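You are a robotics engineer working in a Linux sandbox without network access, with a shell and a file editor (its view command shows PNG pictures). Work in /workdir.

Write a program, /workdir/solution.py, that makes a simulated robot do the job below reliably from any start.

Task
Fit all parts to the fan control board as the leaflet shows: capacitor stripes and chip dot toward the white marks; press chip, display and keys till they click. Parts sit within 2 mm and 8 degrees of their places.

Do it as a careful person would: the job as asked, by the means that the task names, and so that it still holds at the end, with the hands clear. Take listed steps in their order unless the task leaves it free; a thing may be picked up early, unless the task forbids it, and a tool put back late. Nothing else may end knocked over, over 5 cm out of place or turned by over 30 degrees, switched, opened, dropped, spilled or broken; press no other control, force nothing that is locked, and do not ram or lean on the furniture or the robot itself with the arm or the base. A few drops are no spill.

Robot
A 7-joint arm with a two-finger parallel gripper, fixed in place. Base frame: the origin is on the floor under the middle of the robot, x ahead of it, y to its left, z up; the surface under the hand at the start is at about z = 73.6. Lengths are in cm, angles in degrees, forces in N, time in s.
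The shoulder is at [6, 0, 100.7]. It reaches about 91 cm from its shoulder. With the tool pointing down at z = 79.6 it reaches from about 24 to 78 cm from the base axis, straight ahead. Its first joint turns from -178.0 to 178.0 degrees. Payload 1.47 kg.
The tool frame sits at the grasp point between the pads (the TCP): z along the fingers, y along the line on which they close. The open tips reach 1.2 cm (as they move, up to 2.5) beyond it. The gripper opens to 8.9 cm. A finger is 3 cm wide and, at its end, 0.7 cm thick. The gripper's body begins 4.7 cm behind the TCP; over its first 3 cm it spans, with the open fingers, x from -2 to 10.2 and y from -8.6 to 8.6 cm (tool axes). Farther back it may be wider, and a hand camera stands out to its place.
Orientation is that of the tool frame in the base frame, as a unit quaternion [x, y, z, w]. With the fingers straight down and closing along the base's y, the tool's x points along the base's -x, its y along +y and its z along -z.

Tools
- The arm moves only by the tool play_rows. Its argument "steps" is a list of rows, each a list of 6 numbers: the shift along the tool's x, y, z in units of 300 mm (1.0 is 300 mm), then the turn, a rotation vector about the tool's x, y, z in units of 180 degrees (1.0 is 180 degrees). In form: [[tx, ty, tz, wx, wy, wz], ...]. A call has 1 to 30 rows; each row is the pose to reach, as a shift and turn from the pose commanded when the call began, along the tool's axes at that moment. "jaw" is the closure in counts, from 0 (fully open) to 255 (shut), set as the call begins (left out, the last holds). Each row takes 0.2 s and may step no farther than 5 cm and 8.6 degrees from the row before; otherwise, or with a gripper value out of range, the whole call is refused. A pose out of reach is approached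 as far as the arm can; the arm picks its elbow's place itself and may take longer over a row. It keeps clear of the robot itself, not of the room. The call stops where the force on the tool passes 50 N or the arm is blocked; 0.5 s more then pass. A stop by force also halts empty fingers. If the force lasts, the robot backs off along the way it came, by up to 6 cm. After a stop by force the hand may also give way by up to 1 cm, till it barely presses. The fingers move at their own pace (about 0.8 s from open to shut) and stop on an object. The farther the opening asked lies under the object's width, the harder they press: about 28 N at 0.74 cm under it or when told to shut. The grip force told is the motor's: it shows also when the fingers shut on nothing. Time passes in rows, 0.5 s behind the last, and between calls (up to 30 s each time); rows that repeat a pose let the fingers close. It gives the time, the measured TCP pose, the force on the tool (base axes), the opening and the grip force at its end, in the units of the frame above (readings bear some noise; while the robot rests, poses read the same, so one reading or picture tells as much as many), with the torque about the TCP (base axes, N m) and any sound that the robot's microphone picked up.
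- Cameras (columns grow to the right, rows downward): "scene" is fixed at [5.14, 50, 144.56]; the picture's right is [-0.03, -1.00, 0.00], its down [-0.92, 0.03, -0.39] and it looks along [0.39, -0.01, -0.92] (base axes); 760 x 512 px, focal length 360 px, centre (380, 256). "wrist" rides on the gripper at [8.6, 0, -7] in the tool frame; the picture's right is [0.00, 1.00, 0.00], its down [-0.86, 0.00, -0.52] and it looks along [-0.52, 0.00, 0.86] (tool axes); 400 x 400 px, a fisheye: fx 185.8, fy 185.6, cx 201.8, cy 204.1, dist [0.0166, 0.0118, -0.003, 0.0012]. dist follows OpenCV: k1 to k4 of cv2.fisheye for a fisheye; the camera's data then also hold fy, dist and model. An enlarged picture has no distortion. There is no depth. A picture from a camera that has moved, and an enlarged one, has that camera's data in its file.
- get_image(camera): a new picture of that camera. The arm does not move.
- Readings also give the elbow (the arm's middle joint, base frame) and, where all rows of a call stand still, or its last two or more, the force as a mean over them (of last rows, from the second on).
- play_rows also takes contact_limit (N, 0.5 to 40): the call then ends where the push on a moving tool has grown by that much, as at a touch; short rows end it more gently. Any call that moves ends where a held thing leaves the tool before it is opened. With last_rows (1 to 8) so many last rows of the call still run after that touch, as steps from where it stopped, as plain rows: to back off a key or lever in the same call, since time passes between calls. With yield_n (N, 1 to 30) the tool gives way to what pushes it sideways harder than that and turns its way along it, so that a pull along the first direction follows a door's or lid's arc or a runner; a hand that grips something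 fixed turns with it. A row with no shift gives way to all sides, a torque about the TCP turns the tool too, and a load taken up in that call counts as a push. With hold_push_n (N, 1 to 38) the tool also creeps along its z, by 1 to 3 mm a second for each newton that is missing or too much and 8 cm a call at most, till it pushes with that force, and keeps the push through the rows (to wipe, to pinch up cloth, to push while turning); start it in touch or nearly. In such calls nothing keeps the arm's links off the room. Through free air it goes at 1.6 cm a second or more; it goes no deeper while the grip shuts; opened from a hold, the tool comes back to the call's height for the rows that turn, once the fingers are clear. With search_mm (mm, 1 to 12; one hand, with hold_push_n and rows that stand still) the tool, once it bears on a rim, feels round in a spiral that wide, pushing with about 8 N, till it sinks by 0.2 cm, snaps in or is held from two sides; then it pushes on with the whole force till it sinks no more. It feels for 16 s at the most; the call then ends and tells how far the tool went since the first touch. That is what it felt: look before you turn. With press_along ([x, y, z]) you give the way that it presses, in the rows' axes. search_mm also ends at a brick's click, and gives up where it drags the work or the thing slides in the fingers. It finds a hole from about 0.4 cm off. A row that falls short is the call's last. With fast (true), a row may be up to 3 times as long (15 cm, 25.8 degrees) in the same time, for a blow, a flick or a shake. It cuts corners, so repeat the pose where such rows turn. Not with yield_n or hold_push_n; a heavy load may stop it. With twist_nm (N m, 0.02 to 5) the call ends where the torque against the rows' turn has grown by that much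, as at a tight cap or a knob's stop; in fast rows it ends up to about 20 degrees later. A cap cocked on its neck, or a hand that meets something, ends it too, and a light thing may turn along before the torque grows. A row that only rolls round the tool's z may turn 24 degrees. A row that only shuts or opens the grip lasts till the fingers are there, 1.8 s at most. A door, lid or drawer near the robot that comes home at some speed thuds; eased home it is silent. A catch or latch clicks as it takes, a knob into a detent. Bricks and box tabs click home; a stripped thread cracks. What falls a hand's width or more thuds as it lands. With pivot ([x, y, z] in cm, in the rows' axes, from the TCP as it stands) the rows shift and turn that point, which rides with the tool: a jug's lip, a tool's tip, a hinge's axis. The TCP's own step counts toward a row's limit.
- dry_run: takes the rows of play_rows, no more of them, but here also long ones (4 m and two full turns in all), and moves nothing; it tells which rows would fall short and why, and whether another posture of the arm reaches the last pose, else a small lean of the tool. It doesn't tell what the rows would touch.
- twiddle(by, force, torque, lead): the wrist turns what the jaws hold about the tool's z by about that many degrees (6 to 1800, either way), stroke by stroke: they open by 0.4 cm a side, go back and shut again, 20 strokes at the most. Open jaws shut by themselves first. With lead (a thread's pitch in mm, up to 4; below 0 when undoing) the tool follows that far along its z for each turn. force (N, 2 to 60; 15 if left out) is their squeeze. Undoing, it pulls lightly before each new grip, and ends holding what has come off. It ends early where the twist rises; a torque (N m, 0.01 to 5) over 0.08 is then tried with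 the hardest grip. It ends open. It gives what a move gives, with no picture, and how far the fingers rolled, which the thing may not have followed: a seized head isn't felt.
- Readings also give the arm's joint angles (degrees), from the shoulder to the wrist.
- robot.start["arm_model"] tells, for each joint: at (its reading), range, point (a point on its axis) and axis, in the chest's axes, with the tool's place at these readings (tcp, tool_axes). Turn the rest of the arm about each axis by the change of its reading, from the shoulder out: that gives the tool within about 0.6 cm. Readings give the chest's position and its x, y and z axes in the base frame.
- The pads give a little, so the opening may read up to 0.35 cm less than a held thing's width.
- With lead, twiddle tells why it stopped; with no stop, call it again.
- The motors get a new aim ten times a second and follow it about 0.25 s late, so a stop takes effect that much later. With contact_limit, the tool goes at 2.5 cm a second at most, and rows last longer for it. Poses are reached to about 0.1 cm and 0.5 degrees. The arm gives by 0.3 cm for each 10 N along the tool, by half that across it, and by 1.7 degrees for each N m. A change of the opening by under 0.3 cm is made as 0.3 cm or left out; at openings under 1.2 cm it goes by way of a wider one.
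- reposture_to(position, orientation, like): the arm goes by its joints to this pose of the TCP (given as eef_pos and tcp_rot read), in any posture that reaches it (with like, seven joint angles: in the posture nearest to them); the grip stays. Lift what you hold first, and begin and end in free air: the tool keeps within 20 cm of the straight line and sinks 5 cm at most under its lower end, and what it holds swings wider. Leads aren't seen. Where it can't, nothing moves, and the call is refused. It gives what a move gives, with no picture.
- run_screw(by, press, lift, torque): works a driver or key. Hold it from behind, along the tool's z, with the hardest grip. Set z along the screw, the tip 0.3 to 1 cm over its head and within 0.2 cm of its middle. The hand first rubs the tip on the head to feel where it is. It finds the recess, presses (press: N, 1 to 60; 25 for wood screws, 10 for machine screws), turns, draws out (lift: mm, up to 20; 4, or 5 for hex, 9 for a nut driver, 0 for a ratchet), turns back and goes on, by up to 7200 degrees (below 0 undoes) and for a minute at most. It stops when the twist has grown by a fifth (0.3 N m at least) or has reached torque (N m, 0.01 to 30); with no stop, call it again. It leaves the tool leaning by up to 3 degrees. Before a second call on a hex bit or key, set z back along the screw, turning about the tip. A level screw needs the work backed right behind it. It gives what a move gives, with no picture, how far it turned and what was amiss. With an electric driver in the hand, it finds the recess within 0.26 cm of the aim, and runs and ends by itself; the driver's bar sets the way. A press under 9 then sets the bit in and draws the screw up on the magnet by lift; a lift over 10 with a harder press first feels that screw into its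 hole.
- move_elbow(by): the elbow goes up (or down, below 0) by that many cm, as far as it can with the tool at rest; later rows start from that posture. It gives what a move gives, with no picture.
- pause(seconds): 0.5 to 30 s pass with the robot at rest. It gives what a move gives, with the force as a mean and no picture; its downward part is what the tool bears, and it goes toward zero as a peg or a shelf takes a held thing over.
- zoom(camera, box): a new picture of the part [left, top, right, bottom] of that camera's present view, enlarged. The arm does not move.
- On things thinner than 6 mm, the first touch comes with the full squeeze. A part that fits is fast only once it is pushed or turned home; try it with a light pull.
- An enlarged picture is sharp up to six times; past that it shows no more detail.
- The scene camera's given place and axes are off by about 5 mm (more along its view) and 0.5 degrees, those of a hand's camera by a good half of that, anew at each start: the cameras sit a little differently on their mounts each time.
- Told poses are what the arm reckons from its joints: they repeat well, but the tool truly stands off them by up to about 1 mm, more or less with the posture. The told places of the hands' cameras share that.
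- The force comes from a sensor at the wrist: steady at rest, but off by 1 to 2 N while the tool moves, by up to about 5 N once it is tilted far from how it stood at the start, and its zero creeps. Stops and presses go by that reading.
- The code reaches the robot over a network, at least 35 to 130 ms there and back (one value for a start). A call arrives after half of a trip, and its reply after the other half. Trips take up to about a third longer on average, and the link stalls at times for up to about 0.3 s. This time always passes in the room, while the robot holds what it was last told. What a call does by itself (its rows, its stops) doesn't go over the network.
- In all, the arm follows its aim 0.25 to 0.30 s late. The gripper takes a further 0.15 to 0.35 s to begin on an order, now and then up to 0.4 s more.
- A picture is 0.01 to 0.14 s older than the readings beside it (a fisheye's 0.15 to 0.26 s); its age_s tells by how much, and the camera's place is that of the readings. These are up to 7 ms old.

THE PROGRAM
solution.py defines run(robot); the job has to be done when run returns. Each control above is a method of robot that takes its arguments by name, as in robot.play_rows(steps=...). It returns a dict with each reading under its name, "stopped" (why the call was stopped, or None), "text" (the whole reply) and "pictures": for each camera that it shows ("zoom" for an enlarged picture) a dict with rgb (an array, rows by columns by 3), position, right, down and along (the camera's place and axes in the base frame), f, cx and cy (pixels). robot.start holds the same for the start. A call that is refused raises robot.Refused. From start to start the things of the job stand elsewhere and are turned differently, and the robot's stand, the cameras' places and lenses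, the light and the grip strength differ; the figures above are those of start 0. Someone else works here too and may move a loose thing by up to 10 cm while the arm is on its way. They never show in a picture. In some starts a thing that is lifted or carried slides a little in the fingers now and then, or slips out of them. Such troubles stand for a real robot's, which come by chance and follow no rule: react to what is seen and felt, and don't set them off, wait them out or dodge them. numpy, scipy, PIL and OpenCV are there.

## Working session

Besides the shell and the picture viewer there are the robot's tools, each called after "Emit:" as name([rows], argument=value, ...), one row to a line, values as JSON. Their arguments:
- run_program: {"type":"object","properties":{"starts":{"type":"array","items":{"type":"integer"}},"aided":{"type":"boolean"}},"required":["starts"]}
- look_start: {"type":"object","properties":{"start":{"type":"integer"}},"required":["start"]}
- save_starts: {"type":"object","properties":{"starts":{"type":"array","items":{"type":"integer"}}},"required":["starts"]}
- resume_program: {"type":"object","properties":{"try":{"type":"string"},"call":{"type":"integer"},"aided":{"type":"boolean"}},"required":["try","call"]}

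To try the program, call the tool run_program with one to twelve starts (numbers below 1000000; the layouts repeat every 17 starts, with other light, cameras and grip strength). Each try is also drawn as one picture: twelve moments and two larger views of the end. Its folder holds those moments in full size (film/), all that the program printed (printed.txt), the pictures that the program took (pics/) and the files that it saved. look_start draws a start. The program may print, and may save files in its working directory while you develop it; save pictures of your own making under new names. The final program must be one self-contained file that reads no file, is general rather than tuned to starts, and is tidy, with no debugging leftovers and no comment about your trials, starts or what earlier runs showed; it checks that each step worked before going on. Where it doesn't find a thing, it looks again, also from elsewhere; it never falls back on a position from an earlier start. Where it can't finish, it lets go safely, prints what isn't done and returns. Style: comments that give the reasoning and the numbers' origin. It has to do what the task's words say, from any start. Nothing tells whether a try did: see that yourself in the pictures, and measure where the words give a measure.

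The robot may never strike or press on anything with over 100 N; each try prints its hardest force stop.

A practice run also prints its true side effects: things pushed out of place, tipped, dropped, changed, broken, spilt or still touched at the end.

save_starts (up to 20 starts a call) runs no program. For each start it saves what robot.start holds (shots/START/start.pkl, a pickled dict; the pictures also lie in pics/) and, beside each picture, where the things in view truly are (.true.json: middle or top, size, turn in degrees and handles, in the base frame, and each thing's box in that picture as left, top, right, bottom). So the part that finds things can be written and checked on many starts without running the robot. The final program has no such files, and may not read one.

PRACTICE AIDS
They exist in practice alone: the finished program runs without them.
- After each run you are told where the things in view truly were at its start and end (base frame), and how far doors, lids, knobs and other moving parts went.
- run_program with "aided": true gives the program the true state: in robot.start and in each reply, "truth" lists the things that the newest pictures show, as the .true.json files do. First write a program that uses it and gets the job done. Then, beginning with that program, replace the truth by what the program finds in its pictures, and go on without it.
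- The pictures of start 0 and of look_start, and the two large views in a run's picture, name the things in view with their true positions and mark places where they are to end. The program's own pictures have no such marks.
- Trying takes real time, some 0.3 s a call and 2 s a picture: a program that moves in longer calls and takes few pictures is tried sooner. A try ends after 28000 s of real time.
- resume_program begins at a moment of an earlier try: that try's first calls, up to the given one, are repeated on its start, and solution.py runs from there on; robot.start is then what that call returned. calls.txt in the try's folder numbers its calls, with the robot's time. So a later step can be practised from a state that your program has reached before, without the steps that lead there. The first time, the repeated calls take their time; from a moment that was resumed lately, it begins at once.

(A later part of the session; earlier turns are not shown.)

```bash
cd /workdir; for s in 11 28 45 62 79 96; do echo "== $s"; sed -n '/=====/,$p' runs/028_start$s/log.txt | grep -v '^  \|^$\|board True\|confirm\| top \|eased\|Traceback\|StopIt\| id \|end\|=====' | cut -d']' -f2- | cut -c1-100 | tail -n +3| head -14; done
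```

```text
== 11
   lever 25.8 44 [-0.71 -0.71 -0.  ]
   plan r79 t0 -> t0 [20.2  45.39 74.59] c25.8 w1.7 lean25/25 tip[-0.1  1.   0.6] y[-1.   -0.09  0. 
    pry [-0. -1.  5.] [-7. -8. -4.] 27.4 1.67 T[-0.09 -0.11 -0.03] tilt 0/0 yaw -121
    pry [-0. -1.  7.] [-21.  22.  -2.] 27.9 1.72 T[-0.13  0.26 -0.1 ] tilt 1/8 yaw -120
    pry [-0.  0.  8.] [-8. 17. -3.] 28.2 1.8 T[-0.18  0.42 -0.34] tilt 0/16 yaw -118
     play_rows heard None stopped stopped in row 3: the held thing left the tool; the commanded pose
    pry [0. 0. 1.] [-18.  12.  -1.] 21.0 0.0 T[ 0.83  1.49 -0.43] tilt 0/25 yaw -120
   draw True 0.59
 PRINT buzzer: it slipped out of the fingers
== 28
   lever 10.17 44 [ 0.97 -0.26  0.  ]
   plan r79 t0 -> t0 [21.43 44.29 74.54] c10.2 w1.7 lean30/30 tip[0.8 0.6 0.7] y[ 0.58 -0.82 -0.  ]
    pry [-0. -1.  5.] [-16.  -1. -10.] 27.4 1.68 T[-0.1  -0.03 -0.01] tilt 0/0 yaw -121
    pry [-0. -0.  8.] [-17.   1. -10.] 28.0 1.71 T[ 0.21  0.09 -0.13] tilt 5/8 yaw -117
    pry [-0. -1.  9.] [-50.  -1.  -6.] 28.2 1.71 T[ 0.46  0.23 -0.25] tilt 5/16 yaw -119
     play_rows heard None stopped stopped in row 3: the held thing left the tool; the commanded pose
    pry [ 1. -0.  0.] [-21.   7.  -1.] 21.0 0.0 T[ 0.96  1.3  -0.36] tilt 0/24 yaw -122
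   draw True 0.43
 PRINT buzzer: it slipped out of the fingers
== 45
   lever 25.99 -44 [-0.97 -0.26 -0.  ]
   plan r79 t0 -> t0 [20.31 45.93 73.86] c26.0 w1.7 lean40/40 tip[0.4 0.8 1. ] y[ 0.91 -0.42 -0.  ]
    pry [-0. -0.  4.] [  7. -14.  -2.] 27.9 1.68 T[ 0.03 -0.13  0.01] tilt 0/0 yaw -125
    pry [-0. -1.  7.] [-1. 18.  4.] 27.6 1.68 T[ 0.1   0.07 -0.12] tilt 3/7 yaw -125
    pry [-1. -1.  9.] [ 3. -9. -3.] 27.4 1.64 T[ 0.23  0.38 -0.31] tilt 1/16 yaw -126
     play_rows heard None stopped stopped in row 3: the held thing left the tool; the commanded pose
   draw True -0.59
 PRINT buzzer: it slipped out of the fingers
== 62
   lever 25.51 -44 [ 0.97 -0.26  0.  ]
   plan r79 t0 -> t0 [20.12 45.86 74.23] c25.5 w1.7 lean30/30 tip[0.8 0.6 0.8] y[-0.57  0.82  0.  ]
    pry [-0. -1.  5.] [-1.  1. -4.] 28.4 1.68 T[ 0.02 -0.08 -0.03] tilt 0/0 yaw -115
    pry [-1. -1.  8.] [-22.  -8.  -5.] 27.7 1.73 T[ 0.21 -0.01 -0.12] tilt 3/8 yaw -116
    pry [-1. -1.  9.] [ -1. -13.   1.] 27.7 1.73 T[ 0.56  0.17 -0.39] tilt 3/16 yaw -117
     play_rows heard None stopped stopped in row 3: the held thing left the tool; the commanded pose
   draw True -0.1
 PRINT buzzer: it slipped out of the fingers
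== 79
   lever 10.31 44 [ 0.97 -0.26  0.  ]
   plan r79 t0 -> t0 [20.46 45.66 74.81] c10.3 w1.7 lean25/25 tip[0.2 0.2 0.7] y[ 0.56 -0.83  0.  ]
    pry [-0. -0.  3.] [-8.  4. -3.] 27.8 1.68 T[-0.11  0.    0.01] tilt 0/0 yaw -117
    pry [-0. -0.  5.] [-10.   4.  -8.] 28.1 1.68 T[-0.11 -0.06 -0.09] tilt 0/6 yaw -115
    pry [-0. -0.  6.] [-14.  -3.  -6.] 27.8 1.68 T[-0.22 -0.02 -0.22] tilt 0/12 yaw -115
    pry [-0. -0.  5.] [-8.  2. -6.] 28.2 1.68 T[-0.25 -0.1  -0.31] tilt 0/18 yaw -115
    pry [-0. -0.  6.] [ -1.   5. -12.] 28.4 1.68 T[-0.29 -0.12 -0.4 ] tilt 0/24 yaw -113
    pry [-1. -0.  5.] [-13.  -2.  -8.] 28.3 1.68 T[-0.28 -0.14 -0.47] tilt 0/30 yaw -112
     play_rows heard None stopped stopped in row 5: the held thing left the tool; the commanded pose
   draw False 0.1
 PRINT buzzer: sticks
== 96
   lever 10.26 44 [ 0.97 -0.26  0.  ]
   plan r79 t0 -> t0 [21.38 44.48 74.65] c10.3 w1.7 lean25/25 tip[0.4 0.3 0.6] y[ 0.58 -0.81 -0.  ]
    pry [-0. -0.  5.] [-18.  -2.  -2.] 28.2 1.68 T[-0.05 -0.03  0.  ] tilt 0/1 yaw -121
    pry [-1. -1.  8.] [-36.   1. -10.] 27.9 1.72 T[ 0.26  0.17 -0.17] tilt 2/8 yaw -117
    pry [-1. -2.  9.] [-4. -5. -3.] 20.6 0.0 T[ 0.81  1.48 -0.36] tilt 0/17 yaw -119
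     play_rows heard None stopped stopped in row 1: the held thing left the tool; the commanded pose
   draw True -0.1
 PRINT buzzer: it slipped out of the fingers
```

```bash
cd /workdir && ls && ls -la /tmp/82_keep.py && diff /tmp/82_keep.py src/82_grips.py; wc -l src/*.py
```

```text
build.py
dev
pics
runs
shots
solution.py
src
src_v1
src_v2
src_v3
start0
summ.py
v
-rw-r--r-- 1 agent agent 18332 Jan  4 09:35 /tmp/82_keep.py
289c289
<                                               range(0, 41, 10), (0, 180), (-1, 1)):
---
>                                               range(0, 46, 5), (0, 180), (-1, 1)):
293,294c293,294
<             tool = (pose([*self.thing.centre[:2], self.floor + 0.5 * axes[2, 0]], axes)
<                     @ pose([min(lean, 1), 0, -tip_reach(width)]) @ spin(twist))
---
>             tool = (pose([*self.thing.centre[:2], self.floor + (1.5 - OFF) * axes[2, 0]], axes)
>                     @ pose([min(lean, OFF), 0, -tip_reach(width)]) @ spin(twist))
296c296
<             cost = lean / 20 + 3 * abs(way @ pad[:3, 1]) + 0.1 * way @ (X - pad)[:3, 3]
---
>             cost = lean / 20 + 30 * norm(way @ pad[:3, :2] - WAY)
    15 src/00_head.py
   145 src/10_geometry.py
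   149 src/20_models.py
   143 src/22_parts.py
   115 src/25_hand.py
   141 src/30_view.py
    79 src/40_fit.py
   207 src/45_identify.py
   175 src/50_arm.py
    42 src/55_eyes.py
   113 src/60_furniture.py
    89 src/62_board.py
   107 src/64_patches.py
   105 src/70_world.py
   279 src/80_lookout.py
   337 src/82_grips.py
   175 src/85_handler.py
   250 src/90_fitter.py
  2666 total
```

```bash
cd /workdir && cp /tmp/82_keep.py src/82_grips.py && cp -r src src_v4 && cat src/82_grips.py src/85_handler.py
```

```text
# ---------------------------------------------------------------------------
# Choosing grips. A lying part is taken with the hand leaning one way and stood up with it
# leaning the other way; where no grip suits both ends, the part is set down in between.
# ---------------------------------------------------------------------------

PLAY = 0.35        # least room between an open finger and the part
CLEARANCE = 0.13   # least room between a finger and anything else
HOVER = 5.0        # height from which the hand goes straight down
STEEPEST_LEAN = 66  # beyond this the wrist meets the table
TRANSFER = 2.0     # cost of picking a part up once more
LEVER_TURN = 44    # tipped this far over its own rim, a part has its pins out of the foam
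# These parts are too squat to be turned far between fingers 3 cm wide. They are let go at the
# first tilt, past their balance, and tip on to the second.
TIPPING = {**dict.fromkeys((WHITE_KEY, RED_KEY, BUZZER), [(25, 0), (110, 90)]),
           **dict.fromkeys((CHIP, DISPLAY), [(25, 0), (55, 0)])}
Grip = namedtuple("Grip", "cost tool width")  # tool: its pose in the part's frame
# A pose of the part, and for each grip direction how deep the fingers can go and at what cost.
Place = namedtuple("Place", "pose depths costs")


@lru_cache(maxsize=4)
class Grips:
    """All ways to pinch a shape: directions x offsets across the fingers x depths of the tips.

    Offsets and depths count from the part's middle.
    """

    OFFSETS, DEPTHS = np.arange(-1.2, 1.21, 0.3), np.arange(-1.2, 1.31, 0.05)

    def __init__(self, shape, roll):
        """roll: the direction of the first closing axis, which is free on a round part."""
        self.shape = shape
        points = shape.shell(0.25) - shape.middle
        frames = [leaning(roll + 90 + a) for a in range(0, 180, 15 if shape.round else 90)]
        rows = []
        for frame in frames + [turns(2, roll) @ turns(0, 90)] * bool(shape.foot == 0):
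            axes, along = frame @ turns(1, np.arange(0, 360, 5)), points @ frame[:, 1]
            width, contacts = np.ptp(along), points[along > along.max() - 0.04]
            if shape.round and frame[2, 1] < 0.5:
                width = 2 * shape.half[0]
                contacts = grid([0], [0], np.linspace(-0.5, 0.5, 12) * shape.height)
            rows.append((axes, self.hold_costs(contacts, axes), np.full(len(axes), width)))
        self.axes, self.costs, self.widths = map(np.concatenate, zip(*rows))
        self.least = np.minimum.accumulate(self.costs, axis=2)

    def hold_costs(self, contacts, axes):
        """A deep bite keeps the part from slipping out, a wide contact keeps it from turning."""
        across, deep = ((contacts @ axes[..., k].T)[..., None, None] for k in (0, 2))
        insets = np.minimum(np.float32(FINGER_WIDTH / 2 - np.abs(across - self.OFFSETS[:, None])),
                            np.float32(self.DEPTHS - deep)) - PAD_SETBACK
        shares = np.clip(insets / 0.15 + 0.5, 1e-6, 1)
        means = np.tensordot(shares / shares.sum(0), np.c_[contacts, (contacts ** 2).sum(1)], (0, 0))
        spread = np.sqrt(np.abs(means[..., 3] - (means[..., :3] ** 2).sum(-1)))
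        off_centre = np.einsum("nkdi,ni->nkd", means[..., :3], axes[..., 0]) - self.OFFSETS[:, None]
        bite = insets.max(0)
        costs = (0.1 / np.clip(bite, 0.01, 0.9) ** 2 + 0.3 / (np.minimum(spread, 0.7) + 0.1)
                 + 0.2 * off_centre ** 2 + 0.1 * self.DEPTHS)
        return np.where(bite > 0.13, costs, np.inf)

    def place(self, X, floor, bodies=None, easy_lean=65):
        """How deep the fingers can go with the part at X; a lean of easy_lean costs one."""
        middle, axes = apply(X, self.shape.middle), X[:3, :3] @ self.axes
        lean = angle_between(axes[..., 2], -UP)
        x, y, z = axes[:, 2].T[..., None]
        outer = self.widths[:, None] / 2 + PLAY + FINGER_END
        room = (middle[2] - floor - CLEARANCE + x * self.OFFSETS
                - np.abs(x) * FINGER_WIDTH / 2 - np.abs(y) * outer)
        able = (lean < STEEPEST_LEAN) & (np.abs(y[:, 0]) < 0.55)
        depths = np.where(able[:, None], room / np.maximum(-z, 0.1), -9)
        if bodies:
            # Grid points just inside the bodies stand for them, each as a ball that fills them.
            points = grid(spaced(4.5, 0.25), spaced(4.5, 0.25), np.arange(0.12, 4.5, 0.25))
            points[:, 2] += floor - middle[2]
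            inside = -bodies.distance(points + middle, 0.5)
            shell = (inside > 0) & (inside < 0.26)
            points, margin = points[shell], inside[shell] + CLEARANCE
            for n in np.flatnonzero(able):
                across, out, deep = (points @ axes[n]).T
                out = np.abs(out) - self.widths[n] / 2
                # The finger grows thicker 1.7 and 3.6 cm behind its tip.
                behind = np.select([out < -margin] + [out < PLAY + t + margin for t in (0.7, 1.15, 2.4)],
                                   [99, 0, 1.7, 3.6], 99)
                hit = np.abs(across - self.OFFSETS[:, None]) < FINGER_WIDTH / 2 + margin
                depths[n] = np.minimum(depths[n], np.where(hit, deep + behind - margin, 9).min(1, initial=9))
        return Place(X, depths, (lean / easy_lean) ** 2 + 4 * y[:, 0] ** 2)

    def between(self, a, b):
        """The grips that the fingers have room for at both places, cheapest first."""
        last = np.searchsorted(self.DEPTHS, np.minimum(a.depths, b.depths)) - 1
        costs = np.take_along_axis(self.least, last[..., None], 2)[..., 0]
        costs = np.where(last < 0, np.inf, costs + (a.costs + b.costs)[:, None])
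        for n in np.argsort(costs.min(1))[:np.isfinite(costs).any(1).sum()]:
            k, width = costs[n].argmin(), self.widths[n]
            depth = self.DEPTHS[self.costs[n, k, :last[n, k] + 1].argmin()]
            tool = (pose(self.shape.middle, self.axes[n])
                    @ pose([self.OFFSETS[k], 0, depth - tip_reach(width)]))
            for side in (0, 180):
                yield Grip(costs[n, k], tool @ spin(side), width)


def effort(tool, width, bodies, margin=0.15):
    """The strain of working at a tool pose and above it; infinite if the arm can't.

    Plans keep a margin, which small errors may use up later.
    """
    total, postures = 0.0, []
    for T in (tool, raised(tool, HOVER)):
        joints, strain = best_posture(T)
        if np.isinf(strain):
            return np.inf
        gap = body_gap(bodies, T, width + 2 * PLAY, joints)
        if gap < 0.25 + margin or finger_gap(bodies, T, width + 2 * PLAY) < margin - 0.2:
            return np.inf
        total += 0.4 * strain + 0.2 / gap
        postures.append(joints[3:])
    return total if np.ptp(postures, axis=0).max() < 40 else np.inf


def sliding_axes(tool):
    """Level along the pads, across them, and upward along them."""
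    y = tool[:3, 1]
    z = unit(UP - y * y[2])
    return np.c_[np.cross(y, z), y, z]


def tipped(tool, width, angle):
    """The tool tipped sideways over a finger's lowest corner; toward its y if above zero."""
    corners = apply(tool, grid([-FINGER_WIDTH / 2, FINGER_WIDTH / 2],
                               [np.sign(angle) * (width / 2 + FINGER_END)], [tip_reach(width)]))
    corner = corners[corners[:, 2].argmin()]
    return pose(corner, rot(-angle * sliding_axes(tool)[:, 0])) @ pose(-corner) @ tool


class Planner:
    """Plans the next move of one loose part toward its seat."""

    def __init__(self, world, thing, seat, tried=()):
        """tried: the tool's poses at earlier picks of this part."""
        self.world, self.thing, self.tried = world, thing, tried
        self.bodies, self.pad = world.bodies(), world.foam_under(thing)
        self.floor = world.floor(thing.centre)[0] if self.pad is None else self.pad[2, 3] + FOAM_HEIGHT
        shape, X = thing.shape, thing.pose
        roll = round(heading(X[2]) + 90) if shape.round and abs(X[2, 2]) < 0.98 else 0
        self.grips = Grips(shape, roll)
        self.seats = [world.board @ pose(seat) @ spin(a) for a in range(0, 360, shape.period or 90)]
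        # A drum lies on any line of its side; those under a closing axis are the useful ones.
        self.rests = [X @ spin(heading(X[2]) - 15 * round(heading(X[2]) / 15) - roll)
                      if shape.round and abs(X[2, 2]) < 0.1 else X
                      for X, upset in shape.rests if (upset > 9.5 or shape.round) and X[2, 2] > -0.9]
        self.releases = list(self.rests)

        def tilted(angle):
            axes = turns(0, -angle) @ turns(2, -roll)
            return pose(-UP * (shape.shell(0.25) @ axes[2]).min(), axes)

        for release, rest in TIPPING.get(shape, ()):
            self.releases.append(tilted(release))
            self.rests.append(tilted(rest))

    def effort(self, tool, width):
        """What has been tried before costs extra, so that a failure is not simply repeated."""
        repeats = sum(norm((tool - T)[:3, 3]) < 1.5 and norm(rotvec(tool @ inv(T))) < 12
                      for T in self.tried)
        return effort(tool, width, self.bodies) + 1.5 * repeats

    def best_grip(self, a, b, fixed):
        """The best grip between two places; the arm is only tried at the fixed ones."""
        best = Grip(np.inf, None, None)
        ground = Bodies([(pose(), TABLE.hull)])
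        for grip in self.grips.between(a, b):
            if grip.cost + 0.2 >= best.cost:
                break
            cost = grip.cost
            for place in (a, b):
                tool = place.pose @ grip.tool
                if any(place is other for other in fixed):
                    cost += self.effort(tool, grip.width) if cost < best.cost else 0
                elif ground.distance(apply(tool, hand_points(4.0)[1])).min() < 0.8:
                    cost = np.inf
            best = min(best, grip._replace(cost=cost), key=lambda entry: entry.cost)
        return best

    def plan(self):
        """The grip to take, and the pose to set the part down in (None: it goes to its seat).

        Flat parts can only be turned over if they are let go a little above the table.
        """
        drops = (0.0, 0.7, 2.4) if self.tried else (0.0, 0.7)
        plans = [plan for plan in map(self.search, drops) if plan]
        return min(plans, key=lambda plan: plan[0])[1:] if plans else self.haul()

    def search(self, drop):
        """The cheapest way, with up to two stops: its cost, first grip and first stop."""
        thing, grips = self.thing, self.grips
        start = grips.place(thing.pose, self.floor, self.bodies)
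        lift = 0.1 * (thing.shape in CLICKING)  # these are let go before they are home
        fixed = [start] + [grips.place(raised(X, lift), self.world.board[2, 3], self.bodies, 38)
                           for X in self.seats]
        sources = fixed + [grips.place(X, 0.0) for X in self.rests]
        places = fixed + [grips.place(raised(X, drop), 0.0) for X in self.releases]
        first_rest = len(fixed)

        @lru_cache(maxsize=None)
        def hoped(i, j):
            return next(grips.between(sources[i], places[j]), Grip(np.inf, None, None)).cost

        @lru_cache(maxsize=None)
        def proven(i, j):
            return self.best_grip(sources[i], places[j], fixed)

        # Best first: a way is costed by the fingers alone, and by the arm only once it leads.
        queue = [(0.0, False, (0,))]
        for _ in range(400):
            if not queue:
                break
            cost, checked, way = heappop(queue)
            legs = list(zip(way, way[1:]))
            if np.isinf(cost):
                break
            if not 0 < way[-1] < first_rest:
                for j in range(1 if legs or thing.roll_known else first_rest,
                               len(places) if len(legs) < 2 else first_rest):
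                    heappush(queue, (cost + TRANSFER + hoped(way[-1], j), False, (*way, j)))
            elif not checked:
                heappush(queue, (sum(TRANSFER + proven(*leg).cost for leg in legs), True, way))
            elif len(legs) == 1:
                return cost, proven(*legs[0]), None
            else:
                release, rest = places[way[1]].pose, sources[way[1]].pose
                first, second = proven(*legs[0]), proven(*legs[1])
                target = self.stage(release, [first, second._replace(tool=inv(release) @ rest @ second.tool)])
                if target is not None:
                    return cost + 4 * drop, first, target
        return None

    def pinches(self):
        """Grips with level jaws on whatever faces, edges or rims lie opposite each other."""
        thing = self.thing
        shape, room = thing.shape, thing.centre[2] - self.floor - CLEARANCE
        points = shape.shell(0.12)
        on_pin, points = points[:, 2] < -0.1, apply(thing.pose, points) - thing.centre
        first = heading(thing.pose[:3, np.abs(thing.pose[2, :3]).argmin()])
        for azimuth, lean, offset, short in product(
                first + np.arange(0, 360, 10), range(0, 51, 5), Grips.OFFSETS, (0, 0.3, 0.6)):
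            axes = leaning(azimuth, lean)
            x, _, z = axes[2]
            depth = (room + x * (offset - FINGER_WIDTH / 2)) / -z - short
            across, out, deep = (points @ axes).T
            inset = np.minimum(FINGER_WIDTH / 2 - np.abs(across - offset), depth - deep)
            low, high = out[inset > -0.15].min(initial=0), out[inset > -0.15].max(initial=0)
            a, b = ((np.abs(out - end) < 0.03) & (inset > 0.25) for end in (low, high))
            if a.any() and b.any() and high - low > 1:
                skew = np.hypot(across[a, None] - across[b], deep[a, None] - deep[b]).min()
                cost = (10 * skew / (high - low) + 0.4 / min(inset[a].max(), inset[b].max())
                        + 0.5 * abs(across[a | b].mean()) + on_pin[a | b].any() + (lean / 65) ** 2)
                tool = (inv(thing.pose) @ pose(thing.centre, axes)
                        @ pose([offset, (low + high) / 2, depth - tip_reach(high - low)]))
                yield from (Grip(cost, tool @ spin(side), high - low) for side in (0, 180))

    def haul(self):
        """A part that lies too far out or too hemmed in is first fetched, as it lies, to an open spot."""
        thing, best = self.thing, Grip(7.0, None, None)
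        for grip in sorted(self.pinches(), key=lambda entry: entry.cost):
            if grip.cost < best.cost:
                cost = grip.cost + self.effort(thing.pose @ grip.tool, grip.width)
                best = min(best, grip._replace(cost=cost), key=lambda entry: entry.cost)
        return best, self.parking(best)

    def parking(self, grip):
        """An open spot for the part, as it lies, that the arm can serve with a grip."""
        X = self.thing.pose
        lowest = apply(X, self.thing.shape.shell(0.25))[:, 2].min()
        target = self.stage(raised(X, -lowest), [grip]) if grip.width else None
        if target is None:
            raise Trouble(f"no grip suits the {self.thing.shape.name}")
        return target

    def lever(self):
        """For a part that sticks in the foam: a grip with the tips on the foam, the pose to set
        it down in, and the angle by which the hand has room to tip it over.

        Tipped along the slits and toward the middle of the pad, it moves the pad least.
        """
        shape, X, pad = self.thing.shape, self.thing.pose, self.pad
        best = (np.inf, Grip(np.inf, None, None), 0)
        for yaw, lean, twist, side in product(range(0, 360, 15 if shape.round else 90),
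                                              range(0, 41, 10), (0, 180), (-1, 1)):
            axes = leaning(heading((pad if shape.round else X)[:3, 0]) + yaw, lean)
            width = np.ptp(apply(X, shape.shell(0.25)) @ axes[:, 1])
            # A leaning finger bites deepest next to its lower corner.
            tool = (pose([*self.thing.centre[:2], self.floor + 0.5 * axes[2, 0]], axes)
                    @ pose([min(lean, 1), 0, -tip_reach(width)]) @ spin(twist))
            way = side * tool[:3, 1]
            cost = lean / 20 + 3 * abs(way @ pad[:3, 1]) + 0.1 * way @ (X - pad)[:3, 3]
            for angle in np.array([1, 0, 0.5]) * side * LEVER_TURN:
                if cost < best[0]:
                    cost += self.effort(raised(tipped(tool, width, angle), 0.3), width)
            best = min(best, (cost, Grip(cost, inv(X) @ tool, width), side * LEVER_TURN),
                       key=lambda entry: entry[0])
        _, grip, turn = best
        log('  lever', best[0], turn, grip.width and (X @ grip.tool)[:3, 1] @ pad[:3, :3] * np.sign(turn))
        direct = grip.width and self.thing.roll_known and any(
            effort(raised(seat @ grip.tool, 0.15), grip.width, self.bodies) < np.inf for seat in self.seats)
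        return grip, None if direct else self.parking(grip), turn

    @cached_property
    def free_spots(self):
        """Open places on the table, well within reach and away from its edge, best first."""
        world = self.world
        spots = table_plan(world, 2.0)[3:-3, 3:-3].reshape(-1, 3)
        reach = norm((spots - SHOULDER)[:, :2], axis=1)
        spots = spots[(reach > 36) & (reach < 66)]
        above = Bodies(world.furniture()[1:] + world.loose())
        room = above.distance(spots + 0.3 * UP, 8.0)
        merit = room - 0.08 * norm(spots - self.thing.centre, axis=1) - 99 * (room < 3.5)
        found = []
        while len(found) < 10 and merit.max() > -50:
            found.append(spots[merit.argmax()])
            merit[norm(spots - found[-1], axis=1) < 6] = -99
        return found

    def stage(self, rest, grips):
        """A pose on the table, in the given rest, at which the arm can work with all the grips."""
        best = (np.inf, None)
        for rank, spot in enumerate(self.free_spots):
            for yaw in range(0, 360, 20):
                X = spin(yaw) @ rest
                X[:3, 3] += spot - apply(X, self.thing.shape.middle) * [1, 1, 0]
                cost = 0.1 * rank
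                for grip in grips:
                    cost += effort(X @ grip.tool, grip.width + 1, self.bodies) if cost < best[0] else 0
                best = min(best, (cost, X), key=lambda entry: entry[0])
            if best[0] < 0.1 * rank + 0.5 * len(grips):
                break
        return best[1]


# ---------------------------------------------------------------------------
# Picking up and setting down
# ---------------------------------------------------------------------------

SQUEEZE = 0.75  # the opening is asked this far under the part's width, which gives about 20 N


def above(tool, height):
    """The tool drawn up along its pads, so that the fingers keep clear of the part between them."""
    return pose(sliding_axes(tool)[:, 2] * height) @ tool


def fit_held(shape, X, views, axes, forced):
    """The pose of a part between the pads, from a picture and the pose that it had before.

    One picture tells little of distance and tilt, so each change has to be paid for with
    edges that it explains. A carried part may sink a little; only a forced one turns much.
    """
    middle = apply(X, shape.middle)
    poses = [refine(shape, X, views, [0.1, 0.1, 0.003, 0.1, 0.1, 0.5],
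                    rot(swing(UP, middle - views[0].eye)))]
    poses += [refine(shape, pose(axes[:, 2] * z) @ X, views, [0.03, 0.05, 0.15, 0.3, 1, 0.3], axes)
              for z in (0, -0.25, -0.5)]
    poses += [refine(shape, pose(middle + axes @ [x, 0, z], rot(axes[:, 1] * turn)) @ pose(-middle) @ X,
                     views, [0.15, 0.03, 0.15, 0.5, 8, 0.5], axes, reach=0.15)
              for x, z, turn in product((-0.3, 0, 0.3), (-0.3, 0, 0.3), (-15, 0, 15))]
    marks = [edge_marks(shape, Y, views) for Y in poses]
    most = max(1, *(lengths.sum() for _, lengths in marks))
    merits = [(support - 0.3) @ lengths / most - 0.03 * (Y is not poses[0])
              - np.abs((apply(Y, shape.middle) - middle) @ axes) @ [0.25, 0, 0.07]
              - norm(rotvec(Y @ inv(X))) / (400 if forced else 130)
              for Y, (support, lengths) in zip(poses, marks)]
    return poses[np.argmax(merits)]


class Handler:
    """Takes a part, keeps track of how it sits in the fingers, and lets it go."""

    def __init__(self, lookout):
        self.lookout, self.arm, self.eyes = lookout, lookout.arm, lookout.eyes
        self.shape = self.grip = None  # of the held part
        self.picks = []                # the tool's poses each time that this part was picked up

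    @property
    def world(self):
        return self.lookout.world

    @property
    def load_pose(self):
        return self.arm.tool @ inv(self.grip.tool)

    def opening(self, tool, width, bodies):
        """The widest of a few openings for which the fingers have room to spare."""
        needed = min(CLEARANCE, finger_gap(bodies, tool, width + 2 * PLAY)) - 0.05
        plays = [p for p in (0.8, 0.55) if all(finger_gap(bodies, tool, width + 2 * q) > needed
                                               for q in (0.6, p + 0.2))]
        return width + 2 * max(plays, default=PLAY)

    def lower(self, tool, pace=2.5):
        if not self.arm.move(tool, pace=pace, contact_limit=6):
            raise Trouble(f"stopped on the way down ({self.arm.stopped})")

    def confirm(self, thing):
        """Checks that a part still lies in front of the fingers, and corrects its place."""
        shape, others = thing.shape, self.world.bodies()
        views = [self.eyes.look(thing.centre, shape.radius + 1)]
        X = refine(shape, thing.pose, views, [0.15, 0.15, 0.01, 0.01, 0.01, 3], others=others)
        if rate(shape, X, views, others) < 0.8 * LIKELY and edge_support(shape, X, views, others) < SURE:
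            raise Trouble("it is not where it was seen")
        thing.pose = X

    def grasp(self, thing, grip, squeeze=SQUEEZE):
        arm, bodies = self.arm, self.world.bodies()
        opening = self.opening(thing.pose @ grip.tool, grip.width, bodies)
        self.picks.append(thing.pose @ grip.tool)
        arm.set_width(opening)
        self.lookout.go(above(self.picks[-1], HOVER))
        self.confirm(thing)
        tool = self.picks[-1] = thing.pose @ grip.tool
        arm.zero = arm.force
        self.lower(above(tool, 2.5))
        self.lower(above(tool, 0.4))
        arm.move(tool, pace=0.15, contact_limit=3)
        arm.set_width(grip.width - squeeze)
        if abs(arm.width - grip.width) > 0.4:
            arm.set_width(opening)
            raise Trouble("the fingers missed it")
        self.shape, self.grip = thing.shape, grip._replace(width=arm.width)
        # The fingers centre the part; along the pads it stays where it lay.
        offset = apply(inv(tool), arm.tool[:3, 3]) * [1, 0, 1]
        self.note_load(arm.tool @ pose(-offset) @ inv(grip.tool))

    def draw_out(self):
        """Lifts the held part's pins out of the foam; tells whether they came.

        Beside a slit they stick, and the pad (2.4 N, half that by its edge) would come along.
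        """
        arm = self.arm
        for height in (0.7, 1.4):
            arm.shift(0.7 * UP, pace=0.3)
            arm.settle()
            if arm.bearing < -0.8:
                arm.shift(-height * UP, pace=0.3, contact_limit=4)
                self.let_go()
                return False
        return True

    def pry(self, turn):
        """Tips the held part over, bearing on the pad with 10 N. Held flat, it has to follow."""
        arm = self.arm
        for angle in [0] + [turn / 11] * 11:
            if arm.width > self.grip.width - 0.25:
                arm.move(pose(GIVE * (arm.force - arm.zero - 10 * UP)) @ tipped(arm.tool, arm.width, angle))
        arm.ease()
        if not self.draw_out():
            raise Trouble("it sticks in the foam")

    def lift(self, forced=False):
        arm = self.arm
        arm.shift(UP, pace=0.3, rest=0)
        arm.shift(UP * (self.picks[-1][2, 3] + HOVER - arm.tool[2, 3]))
        self.look_at_load(forced)

    def note_load(self, X):
        self.grip = self.grip._replace(tool=inv(X) @ self.arm.tool)
        self.arm.load = apply(inv(self.grip.tool), self.shape.shell(0.6))

    def note_empty(self):
        self.shape, self.arm.load = None, np.zeros((0, 3))

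    def holding(self):
        """Empty fingers go on shutting, and their force dies away."""
        self.arm.settle()
        if self.shape and (self.arm.grip_force < 3 or self.arm.width < 0.3):
            self.note_empty()
            self.lookout.expect_at(self.arm.tip)
        return self.shape is not None

    def look_at_load(self, forced=False):
        """Measures how the held part sits; it may have slid or turned between the pads."""
        if not self.holding():
            raise Trouble("it slipped out of the fingers")
        shape, X = self.shape, self.load_pose
        views = [self.eyes.look(apply(X, shape.middle), shape.radius + 1)]
        self.note_load(fit_held(shape, X, views, sliding_axes(self.arm.tool), forced))

    def let_go(self):
        """Opens as far as there is room and draws the fingers out."""
        arm = self.arm
        self.lookout.expect_at(apply(self.load_pose, self.shape.middle))
        self.note_empty()
        arm.set_width(self.opening(arm.tool, arm.width, self.world.bodies()))
        arm.shift(sliding_axes(arm.tool)[:, 2] * HOVER, pace=1.5)

    def release_at(self, tool):
        """Lowers the held part toward a tool pose till it touches, and lets it go."""
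        if self.arm.move(raised(tool, 0.7), contact_limit=4):
            self.arm.touch(-2.7 * UP, 2.5)
        self.let_go()

    def set_down(self, X):
        self.lookout.go(raised(X @ self.grip.tool, HOVER))
        self.look_at_load()
        self.release_at(X @ self.grip.tool)

    def put_back(self):
        """Returns the held part to where it came from; failing that, to what lies below."""
        try:
            self.lookout.go(raised(self.picks[-1], HOVER))
            self.release_at(self.picks[-1])
        except Trouble:
            self.arm.shift(-40 * UP, contact_limit=3)
            self.let_go()
```

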